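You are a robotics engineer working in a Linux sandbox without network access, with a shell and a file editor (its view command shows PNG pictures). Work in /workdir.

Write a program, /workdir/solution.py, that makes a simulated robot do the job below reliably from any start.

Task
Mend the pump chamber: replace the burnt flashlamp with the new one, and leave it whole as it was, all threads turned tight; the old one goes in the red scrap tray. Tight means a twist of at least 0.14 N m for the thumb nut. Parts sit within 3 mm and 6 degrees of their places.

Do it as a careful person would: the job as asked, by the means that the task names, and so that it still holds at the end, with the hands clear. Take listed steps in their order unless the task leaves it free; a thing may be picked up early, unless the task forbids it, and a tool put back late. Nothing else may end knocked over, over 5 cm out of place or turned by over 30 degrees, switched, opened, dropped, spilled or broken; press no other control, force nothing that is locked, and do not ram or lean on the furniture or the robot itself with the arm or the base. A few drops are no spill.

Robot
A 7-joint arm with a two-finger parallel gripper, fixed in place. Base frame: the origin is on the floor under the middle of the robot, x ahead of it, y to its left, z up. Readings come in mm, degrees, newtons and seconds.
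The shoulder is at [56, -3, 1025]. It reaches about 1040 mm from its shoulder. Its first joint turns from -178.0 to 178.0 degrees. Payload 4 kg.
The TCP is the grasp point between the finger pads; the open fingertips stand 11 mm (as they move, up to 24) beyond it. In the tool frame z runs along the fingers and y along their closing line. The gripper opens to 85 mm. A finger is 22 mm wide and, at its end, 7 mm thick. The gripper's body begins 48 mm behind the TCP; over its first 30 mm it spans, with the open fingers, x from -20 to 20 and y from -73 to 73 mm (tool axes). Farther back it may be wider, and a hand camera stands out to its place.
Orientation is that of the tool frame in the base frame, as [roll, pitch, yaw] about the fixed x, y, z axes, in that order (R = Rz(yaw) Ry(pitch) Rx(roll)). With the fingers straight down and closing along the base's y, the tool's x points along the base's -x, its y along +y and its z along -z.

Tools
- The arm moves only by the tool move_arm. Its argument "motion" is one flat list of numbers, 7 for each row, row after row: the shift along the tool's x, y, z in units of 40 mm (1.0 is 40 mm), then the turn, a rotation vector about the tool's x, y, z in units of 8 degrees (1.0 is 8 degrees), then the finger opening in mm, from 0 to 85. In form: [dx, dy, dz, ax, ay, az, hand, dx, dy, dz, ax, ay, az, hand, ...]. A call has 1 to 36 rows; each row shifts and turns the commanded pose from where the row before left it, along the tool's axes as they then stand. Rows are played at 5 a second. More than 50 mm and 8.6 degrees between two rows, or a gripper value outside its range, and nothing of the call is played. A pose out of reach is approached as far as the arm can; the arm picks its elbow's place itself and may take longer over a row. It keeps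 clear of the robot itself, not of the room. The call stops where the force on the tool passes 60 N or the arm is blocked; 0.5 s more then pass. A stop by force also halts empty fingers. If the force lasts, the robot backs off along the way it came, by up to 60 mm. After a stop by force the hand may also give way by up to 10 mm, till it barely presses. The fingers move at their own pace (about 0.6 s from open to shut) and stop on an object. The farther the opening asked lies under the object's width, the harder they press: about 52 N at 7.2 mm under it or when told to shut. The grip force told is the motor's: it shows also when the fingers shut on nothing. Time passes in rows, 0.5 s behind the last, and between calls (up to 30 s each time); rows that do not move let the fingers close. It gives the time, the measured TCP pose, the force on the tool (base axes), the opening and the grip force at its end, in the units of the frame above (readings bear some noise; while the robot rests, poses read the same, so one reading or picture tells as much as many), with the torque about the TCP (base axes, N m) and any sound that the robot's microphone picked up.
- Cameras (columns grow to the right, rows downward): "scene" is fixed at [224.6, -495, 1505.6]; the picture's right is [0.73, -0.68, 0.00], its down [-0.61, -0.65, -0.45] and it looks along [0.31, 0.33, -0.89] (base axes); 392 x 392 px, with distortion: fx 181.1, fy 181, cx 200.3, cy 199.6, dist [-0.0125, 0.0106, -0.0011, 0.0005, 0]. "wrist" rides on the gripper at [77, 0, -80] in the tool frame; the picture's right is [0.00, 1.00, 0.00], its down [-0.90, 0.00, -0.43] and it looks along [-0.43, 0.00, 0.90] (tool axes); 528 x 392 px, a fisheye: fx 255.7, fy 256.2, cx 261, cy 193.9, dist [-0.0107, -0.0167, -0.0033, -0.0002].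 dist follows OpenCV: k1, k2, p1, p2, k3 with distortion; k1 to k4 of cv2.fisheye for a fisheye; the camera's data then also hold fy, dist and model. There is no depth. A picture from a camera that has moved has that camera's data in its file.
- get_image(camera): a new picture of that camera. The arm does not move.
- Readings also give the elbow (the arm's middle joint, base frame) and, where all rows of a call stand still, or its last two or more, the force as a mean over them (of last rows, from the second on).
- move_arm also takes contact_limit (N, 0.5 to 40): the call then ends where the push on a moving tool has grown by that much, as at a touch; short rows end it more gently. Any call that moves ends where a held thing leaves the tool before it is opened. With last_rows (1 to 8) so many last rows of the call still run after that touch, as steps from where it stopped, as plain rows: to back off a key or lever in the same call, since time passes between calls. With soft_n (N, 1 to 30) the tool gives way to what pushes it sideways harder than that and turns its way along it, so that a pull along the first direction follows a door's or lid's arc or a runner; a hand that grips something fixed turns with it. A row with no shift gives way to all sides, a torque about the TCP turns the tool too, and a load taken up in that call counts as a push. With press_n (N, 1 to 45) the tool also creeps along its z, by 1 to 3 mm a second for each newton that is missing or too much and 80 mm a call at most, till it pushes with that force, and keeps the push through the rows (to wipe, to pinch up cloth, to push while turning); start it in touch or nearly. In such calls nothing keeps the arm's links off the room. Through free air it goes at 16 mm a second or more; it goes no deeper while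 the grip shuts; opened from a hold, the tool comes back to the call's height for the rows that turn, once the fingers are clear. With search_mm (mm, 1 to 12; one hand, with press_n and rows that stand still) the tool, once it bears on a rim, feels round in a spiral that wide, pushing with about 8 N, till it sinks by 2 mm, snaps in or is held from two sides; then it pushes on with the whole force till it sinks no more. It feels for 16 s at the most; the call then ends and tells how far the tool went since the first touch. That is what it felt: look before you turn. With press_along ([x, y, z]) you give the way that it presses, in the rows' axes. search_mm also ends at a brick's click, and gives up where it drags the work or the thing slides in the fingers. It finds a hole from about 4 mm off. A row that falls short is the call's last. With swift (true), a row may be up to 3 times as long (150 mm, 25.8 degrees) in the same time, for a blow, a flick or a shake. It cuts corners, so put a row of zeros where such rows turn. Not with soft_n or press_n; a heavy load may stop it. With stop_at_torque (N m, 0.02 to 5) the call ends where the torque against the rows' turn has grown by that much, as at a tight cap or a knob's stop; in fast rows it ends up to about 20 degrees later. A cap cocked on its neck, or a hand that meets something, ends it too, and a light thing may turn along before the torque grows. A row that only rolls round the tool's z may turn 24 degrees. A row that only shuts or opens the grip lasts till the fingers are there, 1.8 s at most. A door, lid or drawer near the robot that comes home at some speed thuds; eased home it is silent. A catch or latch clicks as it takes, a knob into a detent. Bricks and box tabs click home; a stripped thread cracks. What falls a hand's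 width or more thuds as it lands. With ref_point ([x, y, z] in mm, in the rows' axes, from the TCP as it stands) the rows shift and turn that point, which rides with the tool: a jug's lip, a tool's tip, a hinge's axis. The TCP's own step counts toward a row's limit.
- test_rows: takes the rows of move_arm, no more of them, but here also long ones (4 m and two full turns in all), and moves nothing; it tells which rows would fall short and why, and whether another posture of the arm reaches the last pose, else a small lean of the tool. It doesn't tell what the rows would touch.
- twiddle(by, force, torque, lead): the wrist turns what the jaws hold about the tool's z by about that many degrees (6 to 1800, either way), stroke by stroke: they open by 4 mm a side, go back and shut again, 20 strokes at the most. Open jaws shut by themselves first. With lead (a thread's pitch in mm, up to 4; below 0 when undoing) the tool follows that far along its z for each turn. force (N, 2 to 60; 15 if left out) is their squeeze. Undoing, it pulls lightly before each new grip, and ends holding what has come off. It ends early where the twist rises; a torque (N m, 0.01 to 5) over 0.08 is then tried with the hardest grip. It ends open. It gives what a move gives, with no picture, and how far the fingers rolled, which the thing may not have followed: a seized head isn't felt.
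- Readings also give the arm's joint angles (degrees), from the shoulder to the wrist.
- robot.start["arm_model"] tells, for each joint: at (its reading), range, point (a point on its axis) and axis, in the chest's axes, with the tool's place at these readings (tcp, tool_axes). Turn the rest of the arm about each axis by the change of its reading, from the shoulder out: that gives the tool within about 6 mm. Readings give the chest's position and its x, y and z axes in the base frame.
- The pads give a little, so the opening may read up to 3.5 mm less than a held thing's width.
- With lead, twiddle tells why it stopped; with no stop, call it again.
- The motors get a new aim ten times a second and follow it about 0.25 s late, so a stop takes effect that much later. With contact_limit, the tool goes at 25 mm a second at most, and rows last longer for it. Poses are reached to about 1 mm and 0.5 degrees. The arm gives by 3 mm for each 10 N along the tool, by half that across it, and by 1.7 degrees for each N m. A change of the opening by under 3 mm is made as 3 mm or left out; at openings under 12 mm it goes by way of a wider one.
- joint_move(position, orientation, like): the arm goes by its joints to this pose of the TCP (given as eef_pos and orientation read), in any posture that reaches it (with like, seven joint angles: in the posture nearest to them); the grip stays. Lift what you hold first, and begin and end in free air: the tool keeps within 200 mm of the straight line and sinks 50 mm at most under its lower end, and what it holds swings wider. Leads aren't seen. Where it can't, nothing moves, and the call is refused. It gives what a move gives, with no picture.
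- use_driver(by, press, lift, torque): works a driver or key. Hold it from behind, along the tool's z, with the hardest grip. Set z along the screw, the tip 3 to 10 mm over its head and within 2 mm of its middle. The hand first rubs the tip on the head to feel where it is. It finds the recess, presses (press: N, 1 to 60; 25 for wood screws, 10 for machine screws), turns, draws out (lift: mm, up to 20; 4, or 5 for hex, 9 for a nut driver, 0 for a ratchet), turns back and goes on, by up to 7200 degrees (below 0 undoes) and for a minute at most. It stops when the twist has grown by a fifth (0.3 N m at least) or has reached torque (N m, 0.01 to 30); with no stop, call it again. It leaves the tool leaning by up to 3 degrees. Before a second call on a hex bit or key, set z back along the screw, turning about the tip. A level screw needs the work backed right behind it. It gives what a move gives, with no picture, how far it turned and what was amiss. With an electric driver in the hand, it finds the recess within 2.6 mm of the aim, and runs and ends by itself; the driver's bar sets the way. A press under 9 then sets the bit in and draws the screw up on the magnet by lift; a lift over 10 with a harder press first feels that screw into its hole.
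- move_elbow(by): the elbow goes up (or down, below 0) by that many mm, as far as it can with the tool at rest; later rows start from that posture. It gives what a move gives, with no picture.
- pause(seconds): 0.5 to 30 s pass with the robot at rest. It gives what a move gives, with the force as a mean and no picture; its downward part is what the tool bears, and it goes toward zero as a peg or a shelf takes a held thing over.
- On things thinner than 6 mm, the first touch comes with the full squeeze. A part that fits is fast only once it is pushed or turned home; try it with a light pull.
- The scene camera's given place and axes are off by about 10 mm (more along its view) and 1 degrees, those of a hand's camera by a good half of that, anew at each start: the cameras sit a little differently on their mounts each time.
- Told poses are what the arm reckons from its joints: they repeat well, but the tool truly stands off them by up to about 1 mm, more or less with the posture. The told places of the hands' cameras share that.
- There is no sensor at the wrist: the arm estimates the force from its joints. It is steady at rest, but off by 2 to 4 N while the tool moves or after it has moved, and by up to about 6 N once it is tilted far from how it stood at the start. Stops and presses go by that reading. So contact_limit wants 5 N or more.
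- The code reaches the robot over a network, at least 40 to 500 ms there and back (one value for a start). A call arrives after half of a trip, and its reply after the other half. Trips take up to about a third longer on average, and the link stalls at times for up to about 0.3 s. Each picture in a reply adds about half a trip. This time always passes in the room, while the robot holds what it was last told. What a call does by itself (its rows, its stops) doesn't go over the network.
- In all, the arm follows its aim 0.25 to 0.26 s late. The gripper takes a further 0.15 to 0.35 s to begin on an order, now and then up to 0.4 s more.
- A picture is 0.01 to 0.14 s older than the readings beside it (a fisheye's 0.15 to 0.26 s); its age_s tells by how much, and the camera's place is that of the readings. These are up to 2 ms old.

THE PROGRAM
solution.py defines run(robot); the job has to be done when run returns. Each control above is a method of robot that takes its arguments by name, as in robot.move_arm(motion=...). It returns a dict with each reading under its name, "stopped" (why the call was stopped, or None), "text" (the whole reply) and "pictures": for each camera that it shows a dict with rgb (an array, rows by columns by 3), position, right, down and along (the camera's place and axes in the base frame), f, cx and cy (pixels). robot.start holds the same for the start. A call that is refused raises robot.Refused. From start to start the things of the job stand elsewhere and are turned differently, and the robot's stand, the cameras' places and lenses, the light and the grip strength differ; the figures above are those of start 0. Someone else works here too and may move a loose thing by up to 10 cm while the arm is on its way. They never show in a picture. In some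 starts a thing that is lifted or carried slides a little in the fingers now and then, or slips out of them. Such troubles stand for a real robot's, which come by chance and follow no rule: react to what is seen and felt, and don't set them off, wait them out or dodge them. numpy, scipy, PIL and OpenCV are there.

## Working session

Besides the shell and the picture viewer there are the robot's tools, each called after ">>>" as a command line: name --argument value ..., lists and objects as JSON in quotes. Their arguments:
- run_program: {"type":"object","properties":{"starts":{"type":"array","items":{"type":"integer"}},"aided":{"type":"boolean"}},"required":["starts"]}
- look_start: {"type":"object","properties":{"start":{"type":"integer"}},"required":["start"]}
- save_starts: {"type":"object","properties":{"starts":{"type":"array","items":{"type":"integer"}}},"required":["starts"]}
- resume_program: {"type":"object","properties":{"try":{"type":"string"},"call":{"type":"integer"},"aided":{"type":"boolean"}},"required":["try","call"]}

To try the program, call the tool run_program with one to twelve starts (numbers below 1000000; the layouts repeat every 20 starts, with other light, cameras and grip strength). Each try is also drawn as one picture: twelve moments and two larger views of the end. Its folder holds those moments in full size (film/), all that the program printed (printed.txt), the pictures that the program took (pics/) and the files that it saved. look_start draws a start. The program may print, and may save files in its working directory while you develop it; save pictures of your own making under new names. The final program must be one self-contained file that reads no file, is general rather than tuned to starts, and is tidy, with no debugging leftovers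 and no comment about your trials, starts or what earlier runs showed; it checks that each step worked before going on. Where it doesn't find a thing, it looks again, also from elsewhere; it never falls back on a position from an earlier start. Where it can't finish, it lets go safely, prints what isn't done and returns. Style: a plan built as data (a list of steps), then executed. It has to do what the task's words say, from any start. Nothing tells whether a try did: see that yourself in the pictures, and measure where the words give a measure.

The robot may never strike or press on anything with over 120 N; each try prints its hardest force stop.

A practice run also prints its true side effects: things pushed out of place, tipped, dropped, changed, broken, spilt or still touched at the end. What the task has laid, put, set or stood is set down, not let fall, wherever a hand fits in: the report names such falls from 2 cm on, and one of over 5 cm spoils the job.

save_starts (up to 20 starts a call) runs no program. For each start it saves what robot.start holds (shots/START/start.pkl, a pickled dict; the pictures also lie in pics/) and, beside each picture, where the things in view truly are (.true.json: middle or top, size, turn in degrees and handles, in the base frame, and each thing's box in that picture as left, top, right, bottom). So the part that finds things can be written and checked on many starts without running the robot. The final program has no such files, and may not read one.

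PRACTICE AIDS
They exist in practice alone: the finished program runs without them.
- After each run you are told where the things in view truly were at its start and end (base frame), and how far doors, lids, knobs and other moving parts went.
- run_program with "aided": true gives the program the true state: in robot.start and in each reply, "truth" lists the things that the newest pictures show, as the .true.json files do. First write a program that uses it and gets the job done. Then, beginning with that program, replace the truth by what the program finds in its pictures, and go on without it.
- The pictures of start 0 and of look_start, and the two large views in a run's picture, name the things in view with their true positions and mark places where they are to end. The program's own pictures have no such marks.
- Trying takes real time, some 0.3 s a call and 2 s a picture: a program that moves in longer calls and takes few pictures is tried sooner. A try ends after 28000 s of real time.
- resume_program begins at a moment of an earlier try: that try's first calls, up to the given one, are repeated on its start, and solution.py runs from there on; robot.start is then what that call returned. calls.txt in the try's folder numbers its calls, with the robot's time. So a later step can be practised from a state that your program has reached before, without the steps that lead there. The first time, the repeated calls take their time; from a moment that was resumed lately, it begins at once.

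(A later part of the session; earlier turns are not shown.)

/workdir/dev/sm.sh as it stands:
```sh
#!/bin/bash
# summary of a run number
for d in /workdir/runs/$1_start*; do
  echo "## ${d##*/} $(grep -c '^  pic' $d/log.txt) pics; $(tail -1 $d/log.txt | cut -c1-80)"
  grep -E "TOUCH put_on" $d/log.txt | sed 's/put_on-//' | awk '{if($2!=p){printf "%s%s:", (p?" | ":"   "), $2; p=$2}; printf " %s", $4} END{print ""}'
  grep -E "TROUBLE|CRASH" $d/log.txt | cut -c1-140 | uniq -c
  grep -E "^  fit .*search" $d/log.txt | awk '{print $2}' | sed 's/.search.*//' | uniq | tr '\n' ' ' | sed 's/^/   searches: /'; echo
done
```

>>> run_program --starts '[77,79,66,72,120,121,122,123,124,125,126,127]' --aided true

```text
start 77: the program ran to its end; ended at 1301 s after 356 calls; force stops 0; side effects: none; picture: runs/017_start77/film.png
truly, at the start (base frame, mm): new flashlamp middle [520.0, -269.0, 926.0], turned -90.0 degrees; chamber cover middle [660.0, -10.0, 950.0], turned -90.0 degrees; thumb nut middle [660.0, 89.0, 984.0], turned -90.0 degrees; thumb nut middle [660.0, -109.0, 984.0], turned -90.0 degrees; red scrap tray top [642.0, -285.0, 904.0], turned -109.0 degrees; lamp rest middle [520.0, -269.0, 914.0], turned -90.0 degrees; scrap tray middle [642.0, -285.0, 911.0], turned -109.0 degrees
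truly, at the end (base frame, mm): chamber cover middle [660.0, -11.0, 950.0], turned -90.0 degrees; thumb nut middle [660.0, 89.0, 984.0], turned 81.0 degrees; thumb nut middle [660.0, -109.0, 984.0], turned 71.0 degrees; burnt flashlamp middle [643.0, -284.0, 910.0], turned -109.0 degrees; red scrap tray top [642.0, -285.0, 904.0], turned -109.0 degrees; lamp rest middle [520.0, -269.0, 914.0], turned -90.0 degrees; laser safety glasses middle [822.0, -30.0, 925.0], turned -80.0 degrees; scrap tray middle [642.0, -285.0, 911.0], turned -109.0 degrees; long steel post middle [770.0, -190.0, 952.0], turned -90.0 degrees
truly, parts that move: laser power knob turns from 0 (shut) to 270 (open) degrees: 135 at the start, 135 to 135 on the way, 135 at the end; laser switch turns from 0 (shut) to 90 (open) degrees: 0 at the start, 0 to 0 on the way, 0 at the end; post holder thumbscrew turns from 0 (shut) to 360 (open) degrees: 0 at the start, 0 to 0 on the way, 0 at the end
The flashlamp is replaced, the chamber is whole and the burnt lamp lies in the scrap tray.

start 79: the program ran to its end; ended at 995 s after 291 calls; force stops 0; side effects: none; picture: runs/017_start79/film.png
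truly, at the start (base frame, mm): new flashlamp middle [423.0, -255.0, 926.0], turned -101.0 degrees; chamber cover middle [560.0, 40.0, 950.0], turned -90.0 degrees; thumb nut middle [560.0, 139.0, 984.0], turned -90.0 degrees; thumb nut middle [560.0, -59.0, 984.0], turned -90.0 degrees; red scrap tray top [568.0, -242.0, 904.0], turned -82.0 degrees; lamp rest middle [423.0, -255.0, 914.0], turned -101.0 degrees; scrap tray middle [568.0, -242.0, 911.0], turned -82.0 degrees; long steel post middle [670.0, -140.0, 952.0], turned -90.0 degrees; laser safety glasses middle [722.0, 20.0, 925.0], turned -80.0 degrees
truly, at the end (base frame, mm): new flashlamp middle [423.0, -255.0, 926.0], turned -101.0 degrees; reflector hood middle [479.0, 41.0, 921.0], turned -90.0 degrees; chamber cover middle [403.0, 40.0, 925.0], turned -90.0 degrees; contact clip middle [473.0, 131.0, 915.0], turned -90.0 degrees; thumb nut middle [430.0, -122.0, 910.0], turned 91.0 degrees; contact clip middle [458.0, -405.0, 909.0], turned 29.0 degrees; thumb nut middle [484.0, -122.0, 910.0], turned 91.0 degrees; burnt flashlamp middle [560.0, 40.0, 950.0], turned -90.0 degrees; red scrap tray top [568.0, -242.0, 904.0], turned -82.0 degrees; lamp rest middle [423.0, -255.0, 914.0], turned -101.0 degrees; laser safety glasses middle [722.0, 20.0, 925.0], turned -80.0 degrees; long steel post middle [670.0, -140.0, 952.0], turned -90.0 degrees; scrap tray middle [568.0, -242.0, 911.0], turned -82.0 degrees
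truly, parts that move: laser power knob turns from 0 (shut) to 270 (open) degrees: 135 at the start, 135 to 135 on the way, 135 at the end; laser switch turns from 0 (shut) to 90 (open) degrees: 0 at the start, 0 to 0 on the way, 0 at the end; post holder thumbscrew turns from 0 (shut) to 360 (open) degrees: 0 at the start, 0 to 0 on the way, 0 at the end
Stopped, as a place is out of reach. Not done: pull off the right clip; lay the burnt lamp in the scrap tray; lay the new lamp in the chamber; snap on the right clip; snap on the left clip; put on the hood; put on the cover; screw the left nut tight; screw the right nut tight; see that the burnt lamp is still in the tray; take the hand away

start 66: the program ran to its end; ended at 1390 s after 362 calls; force stops 0; side effects: none; picture: runs/017_start66/film.png
truly, at the start (base frame, mm): new flashlamp middle [497.0, -334.0, 926.0], turned -88.0 degrees; chamber cover middle [660.0, -60.0, 950.0], turned -90.0 degrees; thumb nut middle [660.0, -159.0, 984.0], turned -90.0 degrees; red scrap tray top [655.0, -351.0, 904.0], turned -96.0 degrees; lamp rest middle [497.0, -334.0, 914.0], turned -88.0 degrees
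truly, at the end (base frame, mm): chamber cover middle [660.0, -60.0, 950.0], turned -90.0 degrees; thumb nut middle [660.0, 39.0, 984.0], turned 78.0 degrees; thumb nut middle [660.0, -159.0, 984.0], turned 70.0 degrees; burnt flashlamp middle [655.0, -350.0, 910.0], turned -96.0 degrees; red scrap tray top [655.0, -351.0, 904.0], turned -96.0 degrees; lamp rest middle [497.0, -334.0, 914.0], turned -88.0 degrees; laser safety glasses middle [822.0, -80.0, 925.0], turned -80.0 degrees; long steel post middle [770.0, -240.0, 952.0], turned -90.0 degrees; scrap tray middle [655.0, -351.0, 911.0], turned -96.0 degrees
truly, parts that move: laser power knob turns from 0 (shut) to 270 (open) degrees: 135 at the start, 135 to 135 on the way, 135 at the end; laser switch turns from 0 (shut) to 90 (open) degrees: 0 at the start, 0 to 0 on the way, 0 at the end; filter wheel turns from 0 (shut) to 270 (open) degrees: 0 at the start, 0 to 0 on the way, 0 at the end; post holder thumbscrew turns from 0 (shut) to 360 (open) degrees: 0 at the start, 0 to 0 on the way, 0 at the end
The flashlamp is replaced, the chamber is whole and the burnt lamp lies in the scrap tray.

start 72: the program ran to its end; ended at 1416 s after 456 calls; force stops 0; side effects: none; picture: runs/017_start72/film.png
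truly, at the start (base frame, mm): new flashlamp middle [533.0, -176.0, 926.0], turned -84.0 degrees; chamber cover middle [660.0, 90.0, 950.0], turned -90.0 degrees; thumb nut middle [660.0, 189.0, 984.0], turned -90.0 degrees; thumb nut middle [660.0, -9.0, 984.0], turned -90.0 degrees; red scrap tray top [671.0, -185.0, 904.0], turned -91.0 degrees; lamp rest middle [533.0, -176.0, 914.0], turned -84.0 degrees; scrap tray middle [671.0, -185.0, 911.0], turned -91.0 degrees; long steel post middle [770.0, -90.0, 952.0], turned -90.0 degrees
truly, at the end (base frame, mm): chamber cover middle [661.0, 91.0, 950.0], turned -90.0 degrees; thumb nut middle [660.0, 189.0, 984.0], turned 81.0 degrees; thumb nut middle [660.0, -9.0, 984.0], turned 62.0 degrees; burnt flashlamp middle [671.0, -186.0, 910.0], turned -91.0 degrees; red scrap tray top [671.0, -185.0, 904.0], turned -91.0 degrees; lamp rest middle [533.0, -176.0, 914.0], turned -84.0 degrees; laser safety glasses middle [822.0, 70.0, 925.0], turned -80.0 degrees; long steel post middle [770.0, -90.0, 952.0], turned -90.0 degrees; scrap tray middle [671.0, -185.0, 911.0], turned -91.0 degrees
truly, parts that move: laser power knob turns from 0 (shut) to 270 (open) degrees: 135 at the start, 135 to 135 on the way, 135 at the end; laser switch turns from 0 (shut) to 90 (open) degrees: 0 at the start, 0 to 0 on the way, 0 at the end; post holder thumbscrew turns from 0 (shut) to 360 (open) degrees: 0 at the start, 0 to 0 on the way, 0 at the end
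The flashlamp is replaced, the chamber is whole and the burnt lamp lies in the scrap tray.

start 120: the program ran to its end; ended at 1266 s after 380 calls; force stops 0; side effects: none; picture: runs/017_start120/film.png
truly, at the start (base frame, mm): new flashlamp middle [416.0, -298.0, 926.0], turned -89.0 degrees; chamber cover middle [560.0, -10.0, 950.0], turned -90.0 degrees; thumb nut middle [560.0, 89.0, 984.0], turned -90.0 degrees; thumb nut middle [560.0, -109.0, 984.0], turned -90.0 degrees; red scrap tray top [541.0, -300.0, 904.0], turned -69.0 degrees; lamp rest middle [416.0, -298.0, 914.0], turned -89.0 degrees; scrap tray middle [541.0, -300.0, 911.0], turned -69.0 degrees
truly, at the end (base frame, mm): chamber cover middle [560.0, -11.0, 950.0], turned -90.0 degrees; thumb nut middle [560.0, 89.0, 984.0], turned 78.0 degrees; thumb nut middle [560.0, -109.0, 984.0], turned 69.0 degrees; burnt flashlamp middle [541.0, -300.0, 910.0], turned -69.0 degrees; red scrap tray top [541.0, -300.0, 904.0], turned -69.0 degrees; lamp rest middle [415.0, -298.0, 914.0], turned -88.0 degrees; laser safety glasses middle [722.0, -30.0, 925.0], turned -80.0 degrees; long steel post middle [670.0, -190.0, 952.0], turned -90.0 degrees; scrap tray middle [541.0, -300.0, 911.0], turned -69.0 degrees
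truly, parts that move: laser power knob turns from 0 (shut) to 270 (open) degrees: 135 at the start, 135 to 135 on the way, 135 at the end; laser switch turns from 0 (shut) to 90 (open) degrees: 0 at the start, 0 to 0 on the way, 0 at the end; post holder thumbscrew turns from 0 (shut) to 360 (open) degrees: 0 at the start, 0 to 0 on the way, 0 at the end
The flashlamp is replaced, the chamber is whole and the burnt lamp lies in the scrap tray.

start 121: the program ran to its end; ended at 1334 s after 416 calls; force stops 0; side effects: none; picture: runs/017_start121/film.png
truly, at the start (base frame, mm): new flashlamp middle [469.0, -379.0, 926.0], turned -104.0 degrees; chamber cover middle [610.0, -60.0, 950.0], turned -90.0 degrees; thumb nut middle [610.0, -159.0, 984.0], turned -90.0 degrees; red scrap tray top [608.0, -372.0, 904.0], turned -76.0 degrees
truly, at the end (base frame, mm): chamber cover middle [611.0, -60.0, 950.0], turned -90.0 degrees; thumb nut middle [610.0, 39.0, 984.0], turned 82.0 degrees; thumb nut middle [610.0, -159.0, 984.0], turned 73.0 degrees; burnt flashlamp middle [608.0, -372.0, 910.0], turned -75.0 degrees; red scrap tray top [608.0, -372.0, 904.0], turned -76.0 degrees; laser safety glasses middle [772.0, -80.0, 925.0], turned -80.0 degrees; lamp rest middle [469.0, -379.0, 914.0], turned -104.0 degrees; long steel post middle [720.0, -240.0, 952.0], turned -90.0 degrees
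truly, parts that move: laser power knob turns from 0 (shut) to 270 (open) degrees: 135 at the start, 135 to 135 on the way, 135 at the end; laser switch turns from 0 (shut) to 90 (open) degrees: 0 at the start, 0 to 0 on the way, 0 at the end; filter wheel turns from 0 (shut) to 270 (open) degrees: 0 at the start, 0 to 0 on the way, 0 at the end; polariser lever turns from 0 (shut) to 90 (open) degrees: 0 at the start, 0 to 0 on the way, 0 at the end; post holder thumbscrew turns from 0 (shut) to 360 (open) degrees: 0 at the start, 0 to 0 on the way, 0 at the end
The flashlamp is replaced, the chamber is whole and the burnt lamp lies in the scrap tray.

start 122: the program ran to its end; ended at 1354 s after 350 calls; force stops 0; side effects: none; picture: runs/017_start122/film.png
truly, at the start (base frame, mm): new flashlamp middle [603.0, -370.0, 926.0], turned -115.0 degrees; chamber cover middle [610.0, -110.0, 950.0], turned -90.0 degrees; thumb nut middle [610.0, -11.0, 984.0], turned -90.0 degrees; thumb nut middle [610.0, -209.0, 984.0], turned -90.0 degrees; red scrap tray top [502.0, -106.0, 905.0], turned 73.0 degrees; scrap tray middle [502.0, -106.0, 912.0], turned 73.0 degrees
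truly, at the end (base frame, mm): chamber cover middle [610.0, -110.0, 950.0], turned -90.0 degrees; thumb nut middle [610.0, -11.0, 984.0], turned 79.0 degrees; thumb nut middle [610.0, -209.0, 984.0], turned 63.0 degrees; burnt flashlamp middle [502.0, -106.0, 911.0], turned -107.0 degrees; red scrap tray top [502.0, -106.0, 905.0], turned 73.0 degrees; scrap tray middle [502.0, -106.0, 912.0], turned 73.0 degrees; laser safety glasses middle [772.0, -130.0, 925.0], turned -80.0 degrees; lamp rest middle [603.0, -370.0, 914.0], turned -115.0 degrees; long steel post middle [720.0, -290.0, 952.0], turned -90.0 degrees
truly, parts that move: laser power knob turns from 0 (shut) to 270 (open) degrees: 135 at the start, 135 to 135 on the way, 135 at the end; laser switch turns from 0 (shut) to 90 (open) degrees: 0 at the start, 0 to 0 on the way, 0 at the end; post holder thumbscrew turns from 0 (shut) to 360 (open) degrees: 0 at the start, 0 to 0 on the way, 0 at the end
The flashlamp is replaced, the chamber is whole and the burnt lamp lies in the scrap tray.

start 123: the program ran to its end; ended at 1683 s after 372 calls; force stops 0; side effects: none; picture: runs/017_start123/film.png
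truly, at the start (base frame, mm): new flashlamp middle [341.0, -405.0, 926.0], turned -87.0 degrees; chamber cover middle [510.0, -110.0, 950.0], turned -90.0 degrees; thumb nut middle [510.0, -11.0, 984.0], turned -90.0 degrees; thumb nut middle [510.0, -209.0, 984.0], turned -90.0 degrees; red scrap tray top [501.0, -427.0, 904.0], turned -114.0 degrees; long steel post middle [620.0, -290.0, 952.0], turned -90.0 degrees; lamp rest middle [341.0, -405.0, 914.0], turned -87.0 degrees; laser safety glasses middle [672.0, -130.0, 925.0], turned -80.0 degrees; scrap tray middle [501.0, -427.0, 911.0], turned -114.0 degrees; short steel post middle [690.0, -330.0, 940.0], turned -90.0 degrees; grey glass filter middle [700.0, -421.0, 931.0], turned -90.0 degrees; filter rack middle [700.0, -450.0, 913.0], turned -90.0 degrees
truly, at the end (base frame, mm): chamber cover middle [510.0, -110.0, 950.0], turned -90.0 degrees; thumb nut middle [510.0, -11.0, 984.0], turned 86.0 degrees; thumb nut middle [510.0, -209.0, 984.0], turned 54.0 degrees; burnt flashlamp middle [503.0, -425.0, 910.0], turned -114.0 degrees; red scrap tray top [501.0, -427.0, 904.0], turned -114.0 degrees; laser safety glasses middle [672.0, -130.0, 925.0], turned -80.0 degrees; lamp rest middle [339.0, -405.0, 914.0], turned -87.0 degrees; long steel post middle [620.0, -290.0, 952.0], turned -90.0 degrees
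truly, parts that move: laser power knob turns from 0 (shut) to 270 (open) degrees: 135 at the start, 135 to 135 on the way, 135 at the end; laser switch turns from 0 (shut) to 90 (open) degrees: 0 at the start, 0 to 0 on the way, 0 at the end; filter wheel turns from 0 (shut) to 270 (open) degrees: 0 at the start, 0 to 0 on the way, 0 at the end; post holder thumbscrew turns from 0 (shut) to 360 (open) degrees: 0 at the start, 0 to 0 on the way, 0 at the end
The flashlamp is replaced, the chamber is whole and the burnt lamp lies in the scrap tray.

start 124: the program ran to its end; ended at 1278 s after 484 calls; force stops 0; side effects: none; picture: runs/017_start124/film.png
truly, at the start (base frame, mm): new flashlamp middle [473.0, -331.0, 926.0], turned -100.0 degrees; chamber cover middle [610.0, -10.0, 950.0], turned -90.0 degrees; thumb nut middle [610.0, 89.0, 984.0], turned -90.0 degrees; red scrap tray top [632.0, -306.0, 904.0], turned -96.0 degrees; lamp rest middle [473.0, -331.0, 914.0], turned -100.0 degrees; scrap tray middle [632.0, -306.0, 911.0], turned -96.0 degrees; long steel post middle [720.0, -190.0, 952.0], turned -90.0 degrees
truly, at the end (base frame, mm): new flashlamp middle [610.0, -10.0, 950.0], turned -90.0 degrees; reflector hood middle [485.0, 46.0, 921.0], turned -86.0 degrees; chamber cover middle [440.0, -19.0, 925.0], turned -85.0 degrees; contact clip middle [610.0, 55.0, 954.0], turned -90.0 degrees; thumb nut middle [553.0, -221.0, 910.0], turned 88.0 degrees; contact clip middle [610.0, -75.0, 954.0], turned -91.0 degrees; thumb nut middle [571.0, -179.0, 910.0], turned 90.0 degrees; burnt flashlamp middle [633.0, -306.0, 910.0], turned -95.0 degrees; red scrap tray top [632.0, -306.0, 904.0], turned -96.0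 degrees; laser safety glasses middle [772.0, -30.0, 925.0], turned -80.0 degrees; lamp rest middle [474.0, -332.0, 914.0], turned -100.0 degrees; long steel post middle [720.0, -190.0, 952.0], turned -90.0 degrees
truly, parts that move: laser power knob turns from 0 (shut) to 270 (open) degrees: 135 at the start, 135 to 135 on the way, 135 at the end; laser switch turns from 0 (shut) to 90 (open) degrees: 0 at the start, 0 to 0 on the way, 0 at the end; filter wheel turns from 0 (shut) to 270 (open) degrees: 0 at the start, 0 to 0 on the way, 0 at the end; post holder thumbscrew turns from 0 (shut) to 360 (open) degrees: 0 at the start, 0 to 0 on the way, 0 at the end
Stopped, as the fingers did not close on the hood. Not done: put on the hood; put on the cover; screw the left nut tight; screw the right nut tight; see that the burnt lamp is still in the tray; take the hand away

start 125: the program ran to its end; ended at 1943 s after 553 calls; force stops 0; side effects: none; picture: runs/017_start125/film.png
truly, at the start (base frame, mm): new flashlamp middle [549.0, -338.0, 926.0], turned -92.0 degrees; chamber cover middle [660.0, -60.0, 950.0], turned -90.0 degrees; thumb nut middle [660.0, 39.0, 984.0], turned -90.0 degrees; thumb nut middle [660.0, -159.0, 984.0], turned -90.0 degrees; red scrap tray top [682.0, -372.0, 904.0], turned -76.0 degrees; lamp rest middle [549.0, -338.0, 914.0], turned -92.0 degrees
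truly, at the end (base frame, mm): chamber cover middle [660.0, -60.0, 950.0], turned -90.0 degrees; thumb nut middle [660.0, 39.0, 984.0], turned 79.0 degrees; thumb nut middle [660.0, -159.0, 984.0], turned 74.0 degrees; burnt flashlamp middle [686.0, -370.0, 910.0], turned -76.0 degrees; red scrap tray top [682.0, -372.0, 904.0], turned -76.0 degrees; lamp rest middle [550.0, -338.0, 914.0], turned -92.0 degrees; laser safety glasses middle [822.0, -80.0, 925.0], turned -80.0 degrees; long steel post middle [770.0, -240.0, 952.0], turned -90.0 degrees
truly, parts that move: laser power knob turns from 0 (shut) to 270 (open) degrees: 135 at the start, 135 to 135 on the way, 135 at the end; laser switch turns from 0 (shut) to 90 (open) degrees: 0 at the start, 0 to 0 on the way, 0 at the end; filter wheel turns from 0 (shut) to 270 (open) degrees: 0 at the start, 0 to 0 on the way, 0 at the end; post holder thumbscrew turns from 0 (shut) to 360 (open) degrees: 0 at the start, 0 to 0 on the way, 0 at the end
The flashlamp is replaced, the chamber is whole and the burnt lamp lies in the scrap tray.

start 126: the program ran to its end; ended at 1284 s after 361 calls; force stops 0; side effects: none; picture: runs/017_start126/film.png
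truly, at the start (base frame, mm): new flashlamp middle [497.0, -334.0, 926.0], turned -88.0 degrees; chamber cover middle [660.0, -60.0, 950.0], turned -90.0 degrees; thumb nut middle [660.0, 39.0, 984.0], turned -90.0 degrees; red scrap tray top [655.0, -351.0, 904.0], turned -96.0 degrees
truly, at the end (base frame, mm): chamber cover middle [660.0, -60.0, 950.0], turned -90.0 degrees; thumb nut middle [660.0, 39.0, 984.0], turned 79.0 degrees; thumb nut middle [660.0, -159.0, 984.0], turned 63.0 degrees; burnt flashlamp middle [655.0, -350.0, 910.0], turned -96.0 degrees; red scrap tray top [655.0, -351.0, 904.0], turned -96.0 degrees; lamp rest middle [497.0, -334.0, 914.0], turned -88.0 degrees; laser safety glasses middle [822.0, -80.0, 925.0], turned -80.0 degrees; long steel post middle [770.0, -240.0, 952.0], turned -90.0 degrees; scrap tray middle [655.0, -351.0, 911.0], turned -96.0 degrees
truly, parts that move: laser power knob turns from 0 (shut) to 270 (open) degrees: 135 at the start, 135 to 135 on the way, 135 at the end; laser switch turns from 0 (shut) to 90 (open) degrees: 0 at the start, 0 to 0 on the way, 0 at the end; post holder thumbscrew turns from 0 (shut) to 360 (open) degrees: 0 at the start, 0 to 0 on the way, 0 at the end; filter wheel turns from 0 (shut) to 270 (open) degrees: 0 at the start, 0 to 0 on the way, 0 at the end
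The flashlamp is replaced, the chamber is whole and the burnt lamp lies in the scrap tray.

start 127: the program ran to its end; ended at 1535 s after 572 calls; force stops 0; side effects: none; picture: runs/017_start127/film.png
truly, at the start (base frame, mm): new flashlamp middle [473.0, -345.0, 926.0], turned -82.0 degrees; chamber cover middle [610.0, -60.0, 950.0], turned -90.0 degrees; thumb nut middle [610.0, 39.0, 984.0], turned -90.0 degrees; red scrap tray top [646.0, -373.0, 904.0], turned -95.0 degrees
truly, at the end (base frame, mm): chamber cover middle [610.0, -60.0, 950.0], turned -90.0 degrees; thumb nut middle [610.0, 39.0, 984.0], turned 77.0 degrees; thumb nut middle [610.0, -159.0, 984.0], turned 80.0 degrees; burnt flashlamp middle [646.0, -373.0, 910.0], turned -95.0 degrees; red scrap tray top [646.0, -373.0, 904.0], turned -95.0 degrees; lamp rest middle [474.0, -344.0, 914.0], turned -82.0 degrees; laser safety glasses middle [772.0, -80.0, 925.0], turned -80.0 degrees; long steel post middle [720.0, -240.0, 952.0], turned -90.0 degrees
truly, parts that move: laser power knob turns from 0 (shut) to 270 (open) degrees: 135 at the start, 135 to 135 on the way, 135 at the end; laser switch turns from 0 (shut) to 90 (open) degrees: 0 at the start, 0 to 0 on the way, 0 at the end; filter wheel turns from 0 (shut) to 270 (open) degrees: 0 at the start, 0 to 0 on the way, 0 at the end; post holder thumbscrew turns from 0 (shut) to 360 (open) degrees: 0 at the start, 0 to 0 on the way, 0 at the end
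The flashlamp is replaced, the chamber is whole and the burnt lamp lies in the scrap tray.
```

```bash
cd /workdir; dev/sm.sh 017; grep -n -E "TROUBLE" runs/017_start79/log.txt | head -3
```

```text
## 017_start120 109 pics; END
   newlamp: 3.8 3.9 -0.9 | rightclip: 1.6 | leftclip: 1.5 | hood: 5.3 0.6 | cover: 0.1 | leftnut: 0.8 | rightnut: -0.2
   searches: in_tray 
## 017_start121 121 pics; END
   newlamp: 3.8 -1.1 | rightclip: 1.6 | leftclip: 10.8 10.8 11.0 10.9 1.0 | hood: 5.2 0.3 | cover: -0.4 | leftnut: 0.4 | rightnut: 0.6
   searches: search.find_loose.take_stock.fit in_tray 
## 017_start122 106 pics; END
   newlamp: 0.3 | rightclip: 0.8 | leftclip: 1.1 | hood: 0.3 | cover: -0.4 | leftnut: 0.2 | rightnut: 0.6
   searches: in_tray 
## 017_start123 108 pics; END
   newlamp: -0.8 | rightclip: 1.2 | leftclip: 0.8 | hood: 3.9 4.9 0.0 | cover: -0.4 | leftnut: -0.3 | rightnut: 0.7
   searches: in_tray 
## 017_start124 152 pics; END
   newlamp: 5.5 3.6 3.0 3.7 3.4 3.6 -1.1 | rightclip: 1.4 | leftclip: 1.4
      6 !!! TROUBLE put_on-hood the fingers did not close on the hood
   searches: search.find_loose.take_stock.fit 
## 017_start125 170 pics; END
   newlamp: -0.5 | rightclip: 0.5 -0.7 10.6 1.6 | leftclip: -0.4 0.9 | hood: 0.5 | cover: -0.4 | leftnut: -0.5 | rightnut: 0.6
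      1 !!! TROUBLE put_on-rightclip a place is out of reach
   searches: search.find_loose.take_stock.fit in_tray 
## 017_start126 106 pics; END
   newlamp: -0.3 | rightclip: 1.4 | leftclip: 0.6 | hood: -0.1 | cover: -0.1 | leftnut: 0.3 | rightnut: 0.7
   searches: in_tray 
## 017_start127 167 pics; END
   newlamp: -0.4 | rightclip: 7.8 8.1 7.9 9.7 10.5 7.7 10.4 10.3 9.6 9.5 10.4 9.4 10.3 10.2 7.4 0.2 | leftclip: 1.1 | hood: 0.2 | cover: -0.6 | leftnut: -0.7 | rightnut: 0.2
      1 !!! TROUBLE put_on-newlamp it slipped out of the fingers
   searches: reach_for in_tray 
## 017_start66 107 pics; END
   newlamp: -0.4 | rightclip: 1.0 | leftclip: 11.1 1.5 | hood: 0.3 | cover: -0.1 | leftnut: -0.2 | rightnut: 0.4
   searches: in_tray 
## 017_start72 131 pics; END
   newlamp: 3.6 3.5 3.4 3.6 3.7 3.5 -1.3 | rightclip: 1.1 | leftclip: 11.0 1.0 | hood: 5.2 0.1 | cover: -0.7 | leftnut: -0.3 | rightnut: 9.4 9.6 9.5 9.6 9.5 -0.6
      1 !!! TROUBLE measure_chamber the views of the chamber do not agree
   searches: in_tray 
## 017_start77 106 pics; END
   newlamp: -0.1 | rightclip: 1.5 | leftclip: 1.5 | hood: 1.2 | cover: 0.1 | leftnut: 0.6 | rightnut: 0.1
   searches: in_tray 
## 017_start79 94 pics; END

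      1 !!! TROUBLE take_off-rightclip it slipped out of the fingers
      5 !!! TROUBLE take_off-rightclip a place is out of reach
   searches: search.find_loose.take_stock.fit 
244:!!! TROUBLE take_off-rightclip it slipped out of the fingers
441:!!! TROUBLE take_off-rightclip a place is out of reach
445:!!! TROUBLE take_off-rightclip a place is out of reach
```

```bash
cd /workdir && sed -n '222,470p' runs/017_start79/log.txt | grep -v "^  fit .*identify" | grep -v "truth" | cut -c1-220 | head -120; grep truth runs/017_start79/log.txt | grep clip
```

```text
  TOUCH take_off-leftclip h 1.2 off aim [0.3 1.0] off seat -
    set_aside.set_down.let_go.set_fingers 600.4 [473.2 130.9 937.7] [179.5 0.1 -89.9] F [-0 -1 0] w 44.5 0.0  
    set_down.let_go.go.follow 602.1 [474.0 130.5 970.8] [179.5 0.1 -89.9] F [1 2 0] w 44.5 0.0  
  pic 046_take_off-leftclip_take_off-set_aside-confirm
  fit take_off.set_aside.confirm.fit share 0.93 step [0.1 -0.4 0.2 0.0 -0.0 -0.0] at [472.9 131.4 915.0] yaw 90.1 
=== STEP take_off-rightclip
    approach.travel.cross_to.follow 604.0 [474.3 130.5 1036.8] [179.6 0.2 -89.9] F [1 1 -0] w 44.5 0.1  
    approach.travel.cross_to.follow 606.1 [559.1 -24.7 1039.6] [179.8 -0.2 -89.9] F [1 -0 -1] w 44.5 0.1  
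  pic 047_take_off-rightclip_fetch-reach_for-approach-confirm
  fit reach_for.approach.confirm.fit share 0.96 step [0.1 0.4 0.0 0.0 0.0 -0.1] at [559.2 -24.9 954.3] yaw 89.9 
    reach_for.approach.go.follow 607.8 [558.8 -24.5 1004.8] [-179.8 0.1 -89.9] F [0 2 1] w 44.5 0.0  
  pic 048_take_off-rightclip_fetch-reach_for-approach-confirm
  fit reach_for.approach.confirm.fit share 0.96 step [-0.3 -0.3 0.0 0.0 0.0 0.0] at [559.5 -25.1 954.3] yaw 90.0 
    reach_for.approach.go.follow 610.3 [560.4 -25.0 975.0] [-179.8 0.0 -89.9] F [1 0 0] w 44.5 0.1  
  pic 049_take_off-rightclip_fetch-reach_for-approach-confirm
  fit reach_for.approach.confirm.fit share 0.95 step [-0.0 -0.3 0.0 0.0 0.0 0.1] at [559.8 -25.1 954.4] yaw 90.0 
    fetch.reach_for.pick_up.set_fingers 612.0 [560.0 -25.0 975.4] [179.9 -0.1 -89.9] F [1 0 -0] w 31.9 41.0  
  pic 050_take_off-rightclip_take_off-fetch-reach_for-pick_up
  fit fetch.reach_for.pick_up.fit share 0.94 step [-0.0 0.4 -0.0 0.0 -0.0 -0.0] at [559.6 -25.2 954.4] yaw 90.1 
    reach_for.pick_up.go.follow 614.4 [560.3 -24.6 1005.3] [-180.0 -0.1 -90.0] F [2 -0 -1] w 31.9 40.6  ['heard: pop']
    set_aside.set_down.cross_to.follow 616.3 [493.2 -29.8 993.1] [-179.9 -0.1 -89.9] F [1 0 1] w 20.5 0.0 stopped in row 7: the held thing left the tool; the commanded pose is now the measured one 
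!!! TROUBLE take_off-rightclip it slipped out of the fingers
    look_from.travel.cross_to.follow 617.7 [493.0 -29.7 1037.2] [-180.0 -0.1 -90.0] F [1 -0 -0] w 20.5 0.0  
    look_from.travel.cross_to.follow 620.0 [467.1 -53.1 1051.8] [179.9 0.1 -138.8] F [2 0 -0] w 20.5 0.0  
    views_round.look_from.travel.set_fingers 621.5 [467.0 -53.1 1051.9] [179.9 0.1 -138.8] F [2 0 -0] w 85.1 0.0  
  pic 051_take_off-rightclip_search-find_loose-views_round-look_from
    look_from.travel.cross_to.follow 625.2 [515.9 -56.3 1052.1] [-179.9 0.0 -48.9] F [0 2 -1] w 85.1 0.0  
  pic 052_take_off-rightclip_search-find_loose-views_round-look_from
    look_from.travel.cross_to.follow 629.0 [518.5 -6.9 1051.7] [179.9 0.1 41.0] F [2 1 1] w 85.1 0.1  
  pic 053_take_off-rightclip_search-find_loose-views_round-look_from
    look_from.travel.cross_to.follow 632.7 [470.2 -3.3 1051.7] [-179.8 0.1 130.9] F [2 1 0] w 85.1 0.1  
  pic 054_take_off-rightclip_search-find_loose-views_round-look_from
  fit search.find_loose.take_stock.fit share 0.71 step [-0.0 -0.3 0.3 -0.0 0.0 -0.1] at [402.6 40.4 925.3] yaw 90.0 
  fit search.find_loose.take_stock.fit share 0.87 step [0.2 -0.2 -0.0 -0.0 -0.0 -0.4] at [478.8 41.0 921.5] yaw 89.9 
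    look_from.travel.cross_to.follow 643.8 [434.2 -103.6 1038.1] [179.7 0.2 -147.1] F [1 1 -0] w 85.1 0.0  
  pic 055_take_off-rightclip_search-find_loose-views_round-look_from
    look_from.travel.cross_to.follow 647.6 [483.1 -113.9 1036.5] [179.8 -0.4 -56.7] F [1 1 1] w 85.1 0.1  
  pic 056_take_off-rightclip_search-find_loose-views_round-look_from
    look_from.travel.cross_to.follow 651.4 [493.4 -65.2 1037.3] [180.0 -0.2 33.1] F [1 1 -0] w 85.1 0.1  
  pic 057_take_off-rightclip_search-find_loose-views_round-look_from
    look_from.travel.cross_to.follow 655.0 [444.6 -55.6 1038.0] [-179.9 -0.2 123.2] F [1 1 0] w 85.1 0.1  
  pic 058_take_off-rightclip_search-find_loose-views_round-look_from
    approach.travel.cross_to.follow 672.8 [464.2 -84.4 1036.5] [-179.9 0.1 -30.6] F [1 3 0] w 85.1 0.0  
    reach_for.approach.travel.set_fingers 674.1 [464.1 -84.4 1036.6] [-179.9 0.1 -30.5] F [1 3 0] w 48.3 0.1  
    approach.travel.go.follow 675.3 [463.5 -84.0 1027.4] [179.8 -0.3 -30.6] F [1 2 0] w 48.3 0.0  
  pic 059_take_off-rightclip_fetch-reach_for-approach-confirm
  fit reach_for.approach.confirm.fit share 0.73 step [0.1 -0.1 -0.0 -0.0 -0.0 -0.7] at [463.7 -84.5 914.8] yaw 150.0 
    reach_for.approach.go.follow 676.8 [463.0 -84.4 993.0] [-179.9 0.1 -30.1] F [1 -0 2] w 48.3 0.0  
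  pic 060_take_off-rightclip_fetch-reach_for-approach-confirm
  fit reach_for.approach.confirm.fit share 0.98 step [0.0 0.0 -0.1 0.0 0.0 0.2] at [463.8 -84.4 914.9] yaw 149.8 
    reach_for.approach.go.follow 680.1 [464.2 -85.3 946.5] [-179.9 0.1 -30.1] F [-0 -0 1] w 48.3 0.1  
  pic 061_take_off-rightclip_fetch-reach_for-approach-confirm
  fit reach_for.approach.confirm.fit share 0.98 step [0.0 -0.1 -0.2 -0.0 -0.0 -0.3] at [463.7 -84.5 915.1] yaw 150.1 
    fetch.reach_for.pick_up.set_fingers 681.8 [464.3 -85.4 946.8] [-179.9 0.1 -30.1] F [-0 -0 1] w 31.9 41.0  
    reach_for.pick_up.go.follow 683.1 [464.3 -84.5 957.0] [-179.9 0.1 -30.1] F [-1 -0 -1] w 31.9 40.5  
    set_aside.set_down.cross_to.follow 689.5 [464.5 -84.6 977.7] [-179.9 0.1 -30.1] F [1 1 -1] w 31.9 40.9  
    set_aside.set_down.cross_to.follow 695.3 [455.5 -406.4 956.1] [-180.0 0.1 -150.1] F [2 2 1] w 31.9 40.7  
    set_aside.set_down.go.follow 696.4 [456.7 -405.8 955.4] [-180.0 0.1 -150.1] F [1 2 1] w 31.9 40.2  
    set_aside.set_down.lower_onto.sink 699.0 [456.3 -405.2 945.6] [-180.0 0.1 -150.1] F [1 2 2] w 31.9 41.0 stopped in row 9: the force on the tool changed by as much as was asked; the commanded pos 
  TOUCH take_off-rightclip h -0.9 off aim [-0.0 -0.4] off seat -
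    set_aside.set_down.let_go.set_fingers 700.3 [456.4 -405.3 945.6] [-180.0 0.1 -150.1] F [1 1 2] w 47.9 0.0  
    set_down.let_go.go.follow 702.5 [456.4 -405.0 995.6] [-180.0 0.1 -150.1] F [2 1 0] w 47.9 0.0  
    look_from.travel.cross_to.follow 703.8 [456.2 -405.0 1036.1] [-180.0 0.1 -150.1] F [0 -0 0] w 47.9 0.1  
    look_from.travel.cross_to.follow 705.5 [422.4 -404.5 1037.3] [-179.8 0.1 179.6] F [1 1 1] w 47.9 0.1  
    views_round.look_from.travel.set_fingers 707.0 [422.3 -404.7 1037.4] [-179.8 0.1 179.7] F [1 1 1] w 84.7 0.0  
  pic 062_take_off-rightclip_search-find_loose-views_round-look_from
    look_from.travel.cross_to.follow 710.7 [458.0 -440.0 1036.0] [179.8 0.1 -90.6] F [1 1 0] w 84.7 0.1  
  pic 063_take_off-rightclip_search-find_loose-views_round-look_from
    look_from.travel.cross_to.follow 714.4 [491.5 -405.0 1036.4] [179.9 0.0 -0.7] F [-0 1 0] w 84.7 0.0  
  pic 064_take_off-rightclip_search-find_loose-views_round-look_from
    look_from.travel.cross_to.follow 718.2 [457.4 -369.8 1037.5] [179.7 0.0 89.6] F [0 1 -1] w 84.7 0.0  
  pic 065_take_off-rightclip_search-find_loose-views_round-look_from
    approach.travel.cross_to.follow 736.3 [380.7 -449.3 1035.6] [-179.6 -59.6 29.4] F [2 -0 -1] w 84.7 0.1  
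    reach_for.approach.travel.set_fingers 737.8 [380.7 -449.3 1035.7] [-179.6 -59.7 29.4] F [3 -0 -1] w 47.9 0.1  
    approach.travel.go.follow 739.1 [381.0 -448.0 965.9] [-179.8 -60.1 29.6] F [2 1 -0] w 47.9 0.1  
  pic 066_take_off-rightclip_fetch-reach_for-approach-confirm
  fit reach_for.approach.confirm.fit share 1.00 step [-0.3 -0.0 -0.1 -0.0 -0.0 -0.2] at [456.2 -405.5 914.8] yaw 29.9 
    reach_for.approach.go.follow 740.7 [407.1 -433.1 949.2] [-179.7 -60.1 29.5] F [2 1 -0] w 47.9 0.0  
  pic 067_take_off-rightclip_fetch-reach_for-approach-confirm
  fit reach_for.approach.confirm.fit share 1.00 step [-0.2 0.1 -0.1 -0.0 -0.0 -0.1] at [456.1 -405.7 914.9] yaw 30.0 
    reach_for.approach.go.follow 744.0 [441.3 -415.1 925.4] [179.3 -60.1 30.9] F [1 1 -0] w 47.9 0.0  
  pic 068_take_off-rightclip_fetch-reach_for-approach-confirm
  fit reach_for.approach.confirm.fit share 0.93 step [0.2 0.1 -0.1 0.0 0.0 0.2] at [456.3 -405.6 915.0] yaw 29.8 
    fetch.reach_for.pick_up.set_fingers 745.7 [441.2 -415.4 925.7] [179.1 -60.1 31.0] F [1 1 -0] w 31.9 40.5  
    reach_for.pick_up.go.follow 747.1 [441.1 -415.4 935.6] [179.1 -60.0 31.1] F [1 -0 -1] w 31.9 40.7  
    set_aside.set_down.cross_to.follow 759.0 [447.9 -410.7 939.4] [-179.9 29.8 -149.9] F [2 0 -2] w 31.9 40.8  
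    set_aside.set_down.go.follow 760.1 [447.5 -409.8 935.6] [180.0 29.8 -149.9] F [1 1 -1] w 31.9 41.2  
    set_aside.set_down.lower_onto.sink 762.4 [447.7 -410.2 927.6] [179.7 29.9 -150.3] F [0 2 0] w 31.9 40.6 stopped in row 8: the force on the tool changed by as much as was asked; the commanded pos 
  TOUCH take_off-rightclip h -0.1 off aim [0.1 0.4] off seat -
    set_aside.set_down.let_go.set_fingers 763.7 [447.8 -410.2 927.6] [179.7 29.9 -150.3] F [1 1 0] w 48.3 0.0  
    set_down.let_go.go.follow 765.7 [426.4 -422.8 970.9] [179.7 29.9 -150.3] F [1 1 -1] w 48.3 0.0  
    look_from.travel.cross_to.follow 767.1 [426.0 -422.9 1039.7] [179.7 29.8 -150.3] F [1 2 -0] w 48.3 0.1  
    look_from.travel.cross_to.follow 769.2 [422.4 -404.1 1036.9] [-179.9 0.3 179.5] F [0 0 1] w 48.3 0.0  
    views_round.look_from.travel.set_fingers 771.1 [422.4 -404.2 1036.9] [-179.7 -0.1 179.5] F [-0 0 1] w 85.1 0.1  
  pic 069_take_off-rightclip_search-find_loose-views_round-look_from
    look_from.travel.cross_to.follow 774.8 [457.0 -439.7 1037.1] [-179.7 0.2 -90.5] F [0 2 1] w 85.1 0.1  
  pic 070_take_off-rightclip_search-find_loose-views_round-look_from
    look_from.travel.cross_to.follow 778.6 [491.9 -404.7 1037.7] [-179.8 0.1 -0.7] F [-1 1 -0] w 85.1 0.0  
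  pic 071_take_off-rightclip_search-find_loose-views_round-look_from
    look_from.travel.cross_to.follow 782.3 [456.2 -370.2 1036.3] [179.8 0.1 89.5] F [1 1 -0] w 85.1 0.2  
  pic 072_take_off-rightclip_search-find_loose-views_round-look_from
    approach.travel.cross_to.follow 799.3 [503.5 -379.2 1038.8] [179.8 30.3 29.1] F [-0 1 -1] w 85.1 0.1  
    reach_for.approach.travel.set_fingers 800.6 [503.4 -379.2 1038.6] [179.9 30.2 29.2] F [-1 1 -1] w 48.3 0.0  
    approach.travel.go.follow 802.0 [503.2 -378.1 1000.7] [-179.8 30.0 29.2] F [-0 1 0] w 48.3 0.1  
  pic 073_take_off-rightclip_fetch-reach_for-approach-confirm
  fit reach_for.approach.confirm.fit share 0.40 step [0.0 -0.3 0.3 0.1 -0.0 0.0] at [458.1 -404.4 909.8] yaw 11.9 
    look_from.travel.cross_to.follow 803.7 [502.9 -378.4 1038.7] [-179.8 29.9 29.2] F [-0 1 -0] w 48.3 0.1  
    look_from.travel.cross_to.follow 805.2 [480.8 -371.5 1040.9] [179.5 26.6 9.6] F [0 2 -1] w 48.3 0.2  ['out of reach, approached as far as the arm can: row 3 (row 3: joint 6 at its end (1 is at the shoulder); short by
    look_from.travel.cross_to.follow 806.2 [476.3 -369.7 1040.5] [179.2 25.9 5.3] F [-1 2 -2] w 48.3 0.0  ['out of reach, approached as far as the arm can: row 1 (row 1: joint 6 at its end (1 is at the shoulder); short b
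    look_from.travel.cross_to.follow 807.1 [474.0 -369.4 1041.6] [178.3 25.0 1.6] F [0 2 -1] w 48.3 0.0  ['out of reach, approached as far as the arm can: row 1 (row 1: joint 6 at its end (1 is at the shoulder); short by
!!! TROUBLE take_off-rightclip a place is out of reach
    look_from.travel.cross_to.follow 808.1 [472.8 -369.5 1043.9] [178.0 23.7 -2.1] F [-1 1 0] w 48.3 0.2  ['out of reach, approached as far as the arm can: row 1 (row 1: joint 6 at its end (1 is at the shoulder); short b
    look_from.travel.cross_to.follow 809.1 [471.2 -370.1 1044.2] [177.4 22.7 -6.1] F [-1 2 -0] w 48.3 0.0  ['out of reach, approached as far as the arm can: row 1 (row 1: joint 6 at its end (1 is at the shoulder); short 
    look_from.travel.cross_to.follow 810.0 [470.1 -370.9 1044.8] [177.3 21.6 -10.0] F [-1 1 -0] w 48.3 0.0  ['out of reach, approached as far as the arm can: row 1 (row 1: joint 6 at its end (1 is at the shoulder); short
!!! TROUBLE take_off-rightclip a place is out of reach
    look_from.travel.cross_to.follow 811.0 [467.7 -370.9 1044.0] [177.2 20.8 -14.7] F [0 0 -1] w 48.3 0.0  ['out of reach, approached as far as the arm can: row 1 (row 1: joint 6 at its end (1 is at the shoulder); short 
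    look_from.travel.cross_to.follow 816.3 [422.6 -404.3 1037.1] [-179.9 0.1 179.3] F [1 2 -0] w 48.3 0.0  
    views_round.look_from.travel.set_fingers 817.8 [422.6 -404.2 1037.3] [-179.9 0.1 179.4] F [1 2 -0] w 85.1 0.0  
  pic 074_take_off-rightclip_search-find_loose-views_round-look_from
    look_from.travel.cross_to.follow 821.5 [457.3 -439.8 1036.5] [-179.9 0.4 -90.7] F [0 1 2] w 85.1 0.1  
        truth ('contact clip', (560.0, 105.0, 954.0), -90.0, 0)
        truth ('contact clip', (560.0, -25.0, 954.0), -90.0, 0)
        truth ('contact clip', (474.0, 130.0, 960.0), -90.0, 0)
        truth ('contact clip', (473.0, 131.0, 915.0), -90.0, 0)
        truth ('contact clip', (464.0, -85.0, 915.0), -30.0, 180)
        truth ('contact clip', (457.0, -406.0, 914.0), -150.0, 180)
        truth ('contact clip', (458.0, -405.0, 909.0), 29.0, 90)
```

```bash
cd /workdir && n=$(grep -n "STEP put_on-hood" runs/017_start124/log.txt | head -1 | cut -d: -f1); sed -n "$n,+130p" runs/017_start124/log.txt | grep -v "^  fit .*identify" | grep -v "truth.*\(lamp\|tray\|post\|glasses\|nut\)" | cut -c1-230
```

```text
=== STEP put_on-hood
    approach.travel.cross_to.follow 798.6 [609.6 55.3 1037.3] [179.6 0.2 -90.0] F [0 0 -0] w 0.0 29.3  
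    approach.travel.cross_to.follow 800.1 [528.8 -8.1 1036.3] [-179.9 0.1 -90.0] F [2 1 -0] w 0.0 29.6  
    reach_for.approach.travel.set_fingers 801.8 [528.6 -8.2 1036.3] [-179.9 0.1 -90.0] F [2 1 -0] w 52.5 0.1  
    approach.travel.go.follow 802.9 [529.5 -9.2 1012.3] [-180.0 0.1 -90.0] F [-1 0 0] w 52.5 0.0  
  pic 084_put_on-hood_fetch-reach_for-approach-confirm
  fit reach_for.approach.confirm.fit share 0.90 step [0.1 0.1 0.4 0.0 -0.0 -0.1] at [528.6 -8.6 921.8] yaw 90.1 
    reach_for.approach.go.follow 804.3 [527.8 -8.5 978.2] [179.8 -0.3 -89.5] F [-0 -1 0] w 52.5 0.1  
  pic 085_put_on-hood_fetch-reach_for-approach-confirm
        truth ('reflector hood', (511.0, 56.0, 921.0), -89.0, 0)
  fit reach_for.approach.confirm.fit share 0.00 step [0.0 0.0 0.0 0.0 0.0 0.0] at [528.6 -8.6 921.8] yaw 90.1 
    look_from.travel.cross_to.follow 806.0 [527.6 -9.0 1037.4] [179.9 -0.3 -89.5] F [-0 -0 -1] w 52.5 0.1  
    look_from.travel.cross_to.follow 808.1 [503.3 -32.3 1036.0] [-179.8 0.4 -136.3] F [2 1 -1] w 52.5 0.2  
    views_round.look_from.travel.set_fingers 809.5 [503.4 -32.4 1036.0] [-179.8 0.4 -136.2] F [2 1 -1] w 85.1 0.0  
  pic 086_put_on-hood_search-find_loose-views_round-look_from
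    look_from.travel.cross_to.follow 813.1 [553.3 -34.1 1037.7] [179.8 0.3 -46.1] F [-1 0 -1] w 85.1 0.0  
  pic 087_put_on-hood_search-find_loose-views_round-look_from
    look_from.travel.cross_to.follow 816.8 [554.0 16.5 1035.9] [179.7 0.0 43.8] F [0 0 -1] w 85.1 0.0  
  pic 088_put_on-hood_search-find_loose-views_round-look_from
    look_from.travel.cross_to.follow 820.4 [504.2 15.5 1036.8] [-180.0 -0.2 134.1] F [0 0 -0] w 85.1 0.1  
  pic 089_put_on-hood_search-find_loose-views_round-look_from
  fit search.find_loose.take_stock.fit share 0.89 step [-0.1 -0.3 0.5 0.0 -0.0 -0.2] at [453.6 -9.4 925.4] yaw 89.9 
    look_from.travel.cross_to.follow 830.6 [488.3 31.4 1037.2] [-179.8 0.0 -127.6] F [-1 1 0] w 85.1 0.0  
  pic 090_put_on-hood_search-find_loose-views_round-look_from
    look_from.travel.cross_to.follow 834.2 [537.6 38.1 1037.7] [179.7 0.0 -37.7] F [-1 0 -1] w 85.1 0.1  
  pic 091_put_on-hood_search-find_loose-views_round-look_from
    look_from.travel.cross_to.follow 837.8 [530.7 86.3 1036.7] [179.9 0.0 52.4] F [1 -1 -1] w 85.1 0.1  
  pic 092_put_on-hood_search-find_loose-views_round-look_from
    look_from.travel.cross_to.follow 841.4 [481.2 80.5 1037.0] [179.7 -0.1 142.5] F [2 1 -1] w 85.1 0.0  
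  pic 093_put_on-hood_search-find_loose-views_round-look_from
    approach.travel.cross_to.follow 860.3 [514.5 174.7 1052.9] [139.4 -48.9 -40.4] F [2 -0 -1] w 85.1 0.1  
    reach_for.approach.travel.set_fingers 861.6 [514.8 174.4 1052.8] [139.3 -48.6 -40.2] F [3 0 -1] w 65.3 0.1  
    approach.travel.go.follow 862.9 [514.4 173.9 989.1] [139.2 -48.6 -40.7] F [3 1 -1] w 65.3 0.0  
  pic 094_put_on-hood_fetch-reach_for-approach-confirm
  fit reach_for.approach.confirm.fit share 0.48 step [-0.6 0.8 0.2 -0.0 -0.0 -0.3] at [510.0 55.6 921.1] yaw 90.4 
    reach_for.approach.go.follow 864.5 [515.3 143.5 971.3] [139.2 -49.1 -40.6] F [3 2 -1] w 65.3 0.1  
  pic 095_put_on-hood_fetch-reach_for-approach-confirm
  fit reach_for.approach.confirm.fit share 0.37 step [-0.0 0.1 0.3 -0.0 -0.0 -0.3] at [509.8 55.5 921.4] yaw 90.0 
    look_from.travel.cross_to.follow 866.4 [515.4 143.0 1053.7] [139.3 -49.0 -40.7] F [3 0 -2] w 65.3 0.0  
    look_from.travel.cross_to.follow 869.5 [488.1 28.2 1038.2] [179.7 -0.1 -127.8] F [1 1 -1] w 65.3 0.0  
    views_round.look_from.travel.set_fingers 870.8 [488.1 28.2 1038.3] [179.8 -0.1 -127.8] F [1 1 -1] w 85.1 0.0  
  pic 096_put_on-hood_search-find_loose-views_round-look_from
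    look_from.travel.cross_to.follow 874.3 [537.4 34.1 1037.3] [-179.8 0.0 -38.1] F [0 1 -1] w 85.1 0.0  
  pic 097_put_on-hood_search-find_loose-views_round-look_from
    look_from.travel.cross_to.follow 877.9 [531.8 82.8 1036.9] [179.9 0.0 52.2] F [1 -1 0] w 85.1 0.1  
  pic 098_put_on-hood_search-find_loose-views_round-look_from
    look_from.travel.cross_to.follow 881.5 [482.2 77.4 1037.1] [-179.9 0.2 141.8] F [-0 0 -1] w 85.1 0.2  
  pic 099_put_on-hood_search-find_loose-views_round-look_from
  fit search.find_loose.take_stock.fit share 0.89 step [-0.1 0.0 0.3 -0.0 0.0 0.1] at [453.5 -9.5 925.2] yaw 89.9 
    approach.travel.cross_to.follow 901.5 [513.9 149.4 1046.2] [157.7 -40.1 -56.5] F [2 -0 -0] w 85.1 0.2  
    reach_for.approach.travel.set_fingers 902.8 [513.8 149.5 1046.3] [157.6 -40.1 -56.4] F [2 0 -0] w 63.4 0.1  
    approach.travel.go.follow 903.9 [513.4 148.7 1013.8] [157.5 -40.0 -56.4] F [3 1 0] w 63.4 0.0  
  pic 100_put_on-hood_fetch-reach_for-approach-confirm
  fit reach_for.approach.confirm.fit share 0.56 step [-0.6 2.0 -0.1 -0.0 -0.0 -1.1] at [509.0 55.5 920.8] yaw 89.6 
    reach_for.approach.go.follow 905.5 [514.1 123.3 988.1] [157.1 -40.2 -57.6] F [2 0 -1] w 63.4 0.2  
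  pic 101_put_on-hood_fetch-reach_for-approach-confirm
  fit reach_for.approach.confirm.fit share 0.48 step [-0.3 -1.0 0.1 0.0 0.0 1.3] at [509.9 55.2 920.9] yaw 90.9 
    reach_for.approach.go.follow 908.8 [513.2 92.0 958.9] [157.3 -39.5 -56.3] F [3 3 5] w 64.0 1.6  
  pic 102_put_on-hood_fetch-reach_for-approach-confirm
  fit reach_for.approach.confirm.fit share 0.55 step [1.4 -0.1 0.3 -0.0 -0.0 -1.3] at [510.0 56.6 921.2] yaw 89.6 
    fetch.reach_for.pick_up.set_fingers 910.6 [513.8 90.8 959.8] [157.5 -39.8 -56.1] F [4 0 6] w 28.2 1.0  
    fetch.reach_for.pick_up.set_fingers 912.3 [513.7 90.7 959.9] [157.3 -39.8 -56.0] F [3 0 -2] w 62.7 0.0  
    reach_for.pick_up.go.follow 914.2 [513.2 123.1 989.0] [157.4 -39.8 -56.0] F [2 -0 -1] w 62.7 0.1  
!!! TROUBLE put_on-hood the fingers did not close on the hood
    look_from.travel.cross_to.follow 915.5 [512.6 123.1 1047.7] [157.4 -39.8 -56.0] F [3 1 -2] w 62.7 0.1  
    look_from.travel.cross_to.follow 918.4 [488.3 29.1 1037.1] [179.8 0.1 -128.0] F [-0 0 -1] w 62.7 0.0  
    views_round.look_from.travel.set_fingers 919.6 [488.3 29.3 1037.2] [179.8 0.0 -128.0] F [-1 0 -1] w 84.8 0.0  
  pic 103_put_on-hood_search-find_loose-views_round-look_from
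        truth ('reflector hood', (502.0, 53.0, 921.0), -90.0, 0)
        truth ('chamber cover', (452.0, -12.0, 925.0), -89.0, 0)
    look_from.travel.cross_to.follow 923.2 [537.3 35.2 1037.3] [-179.9 -0.1 -37.9] F [-0 -1 -1] w 84.8 0.0  
  pic 104_put_on-hood_search-find_loose-views_round-look_from
    look_from.travel.cross_to.follow 926.8 [531.8 83.6 1037.0] [179.7 -0.1 52.3] F [0 -0 -1] w 84.8 0.1  
  pic 105_put_on-hood_search-find_loose-views_round-look_from
    look_from.travel.cross_to.follow 930.4 [482.2 79.0 1037.4] [-179.8 -0.1 142.0] F [-0 1 -0] w 84.8 0.0  
  pic 106_put_on-hood_search-find_loose-views_round-look_from
  fit search.find_loose.take_stock.fit share 0.86 step [-2.6 1.2 0.7 -0.0 0.0 1.4] at [452.3 -12.1 925.6] yaw 91.4 
```

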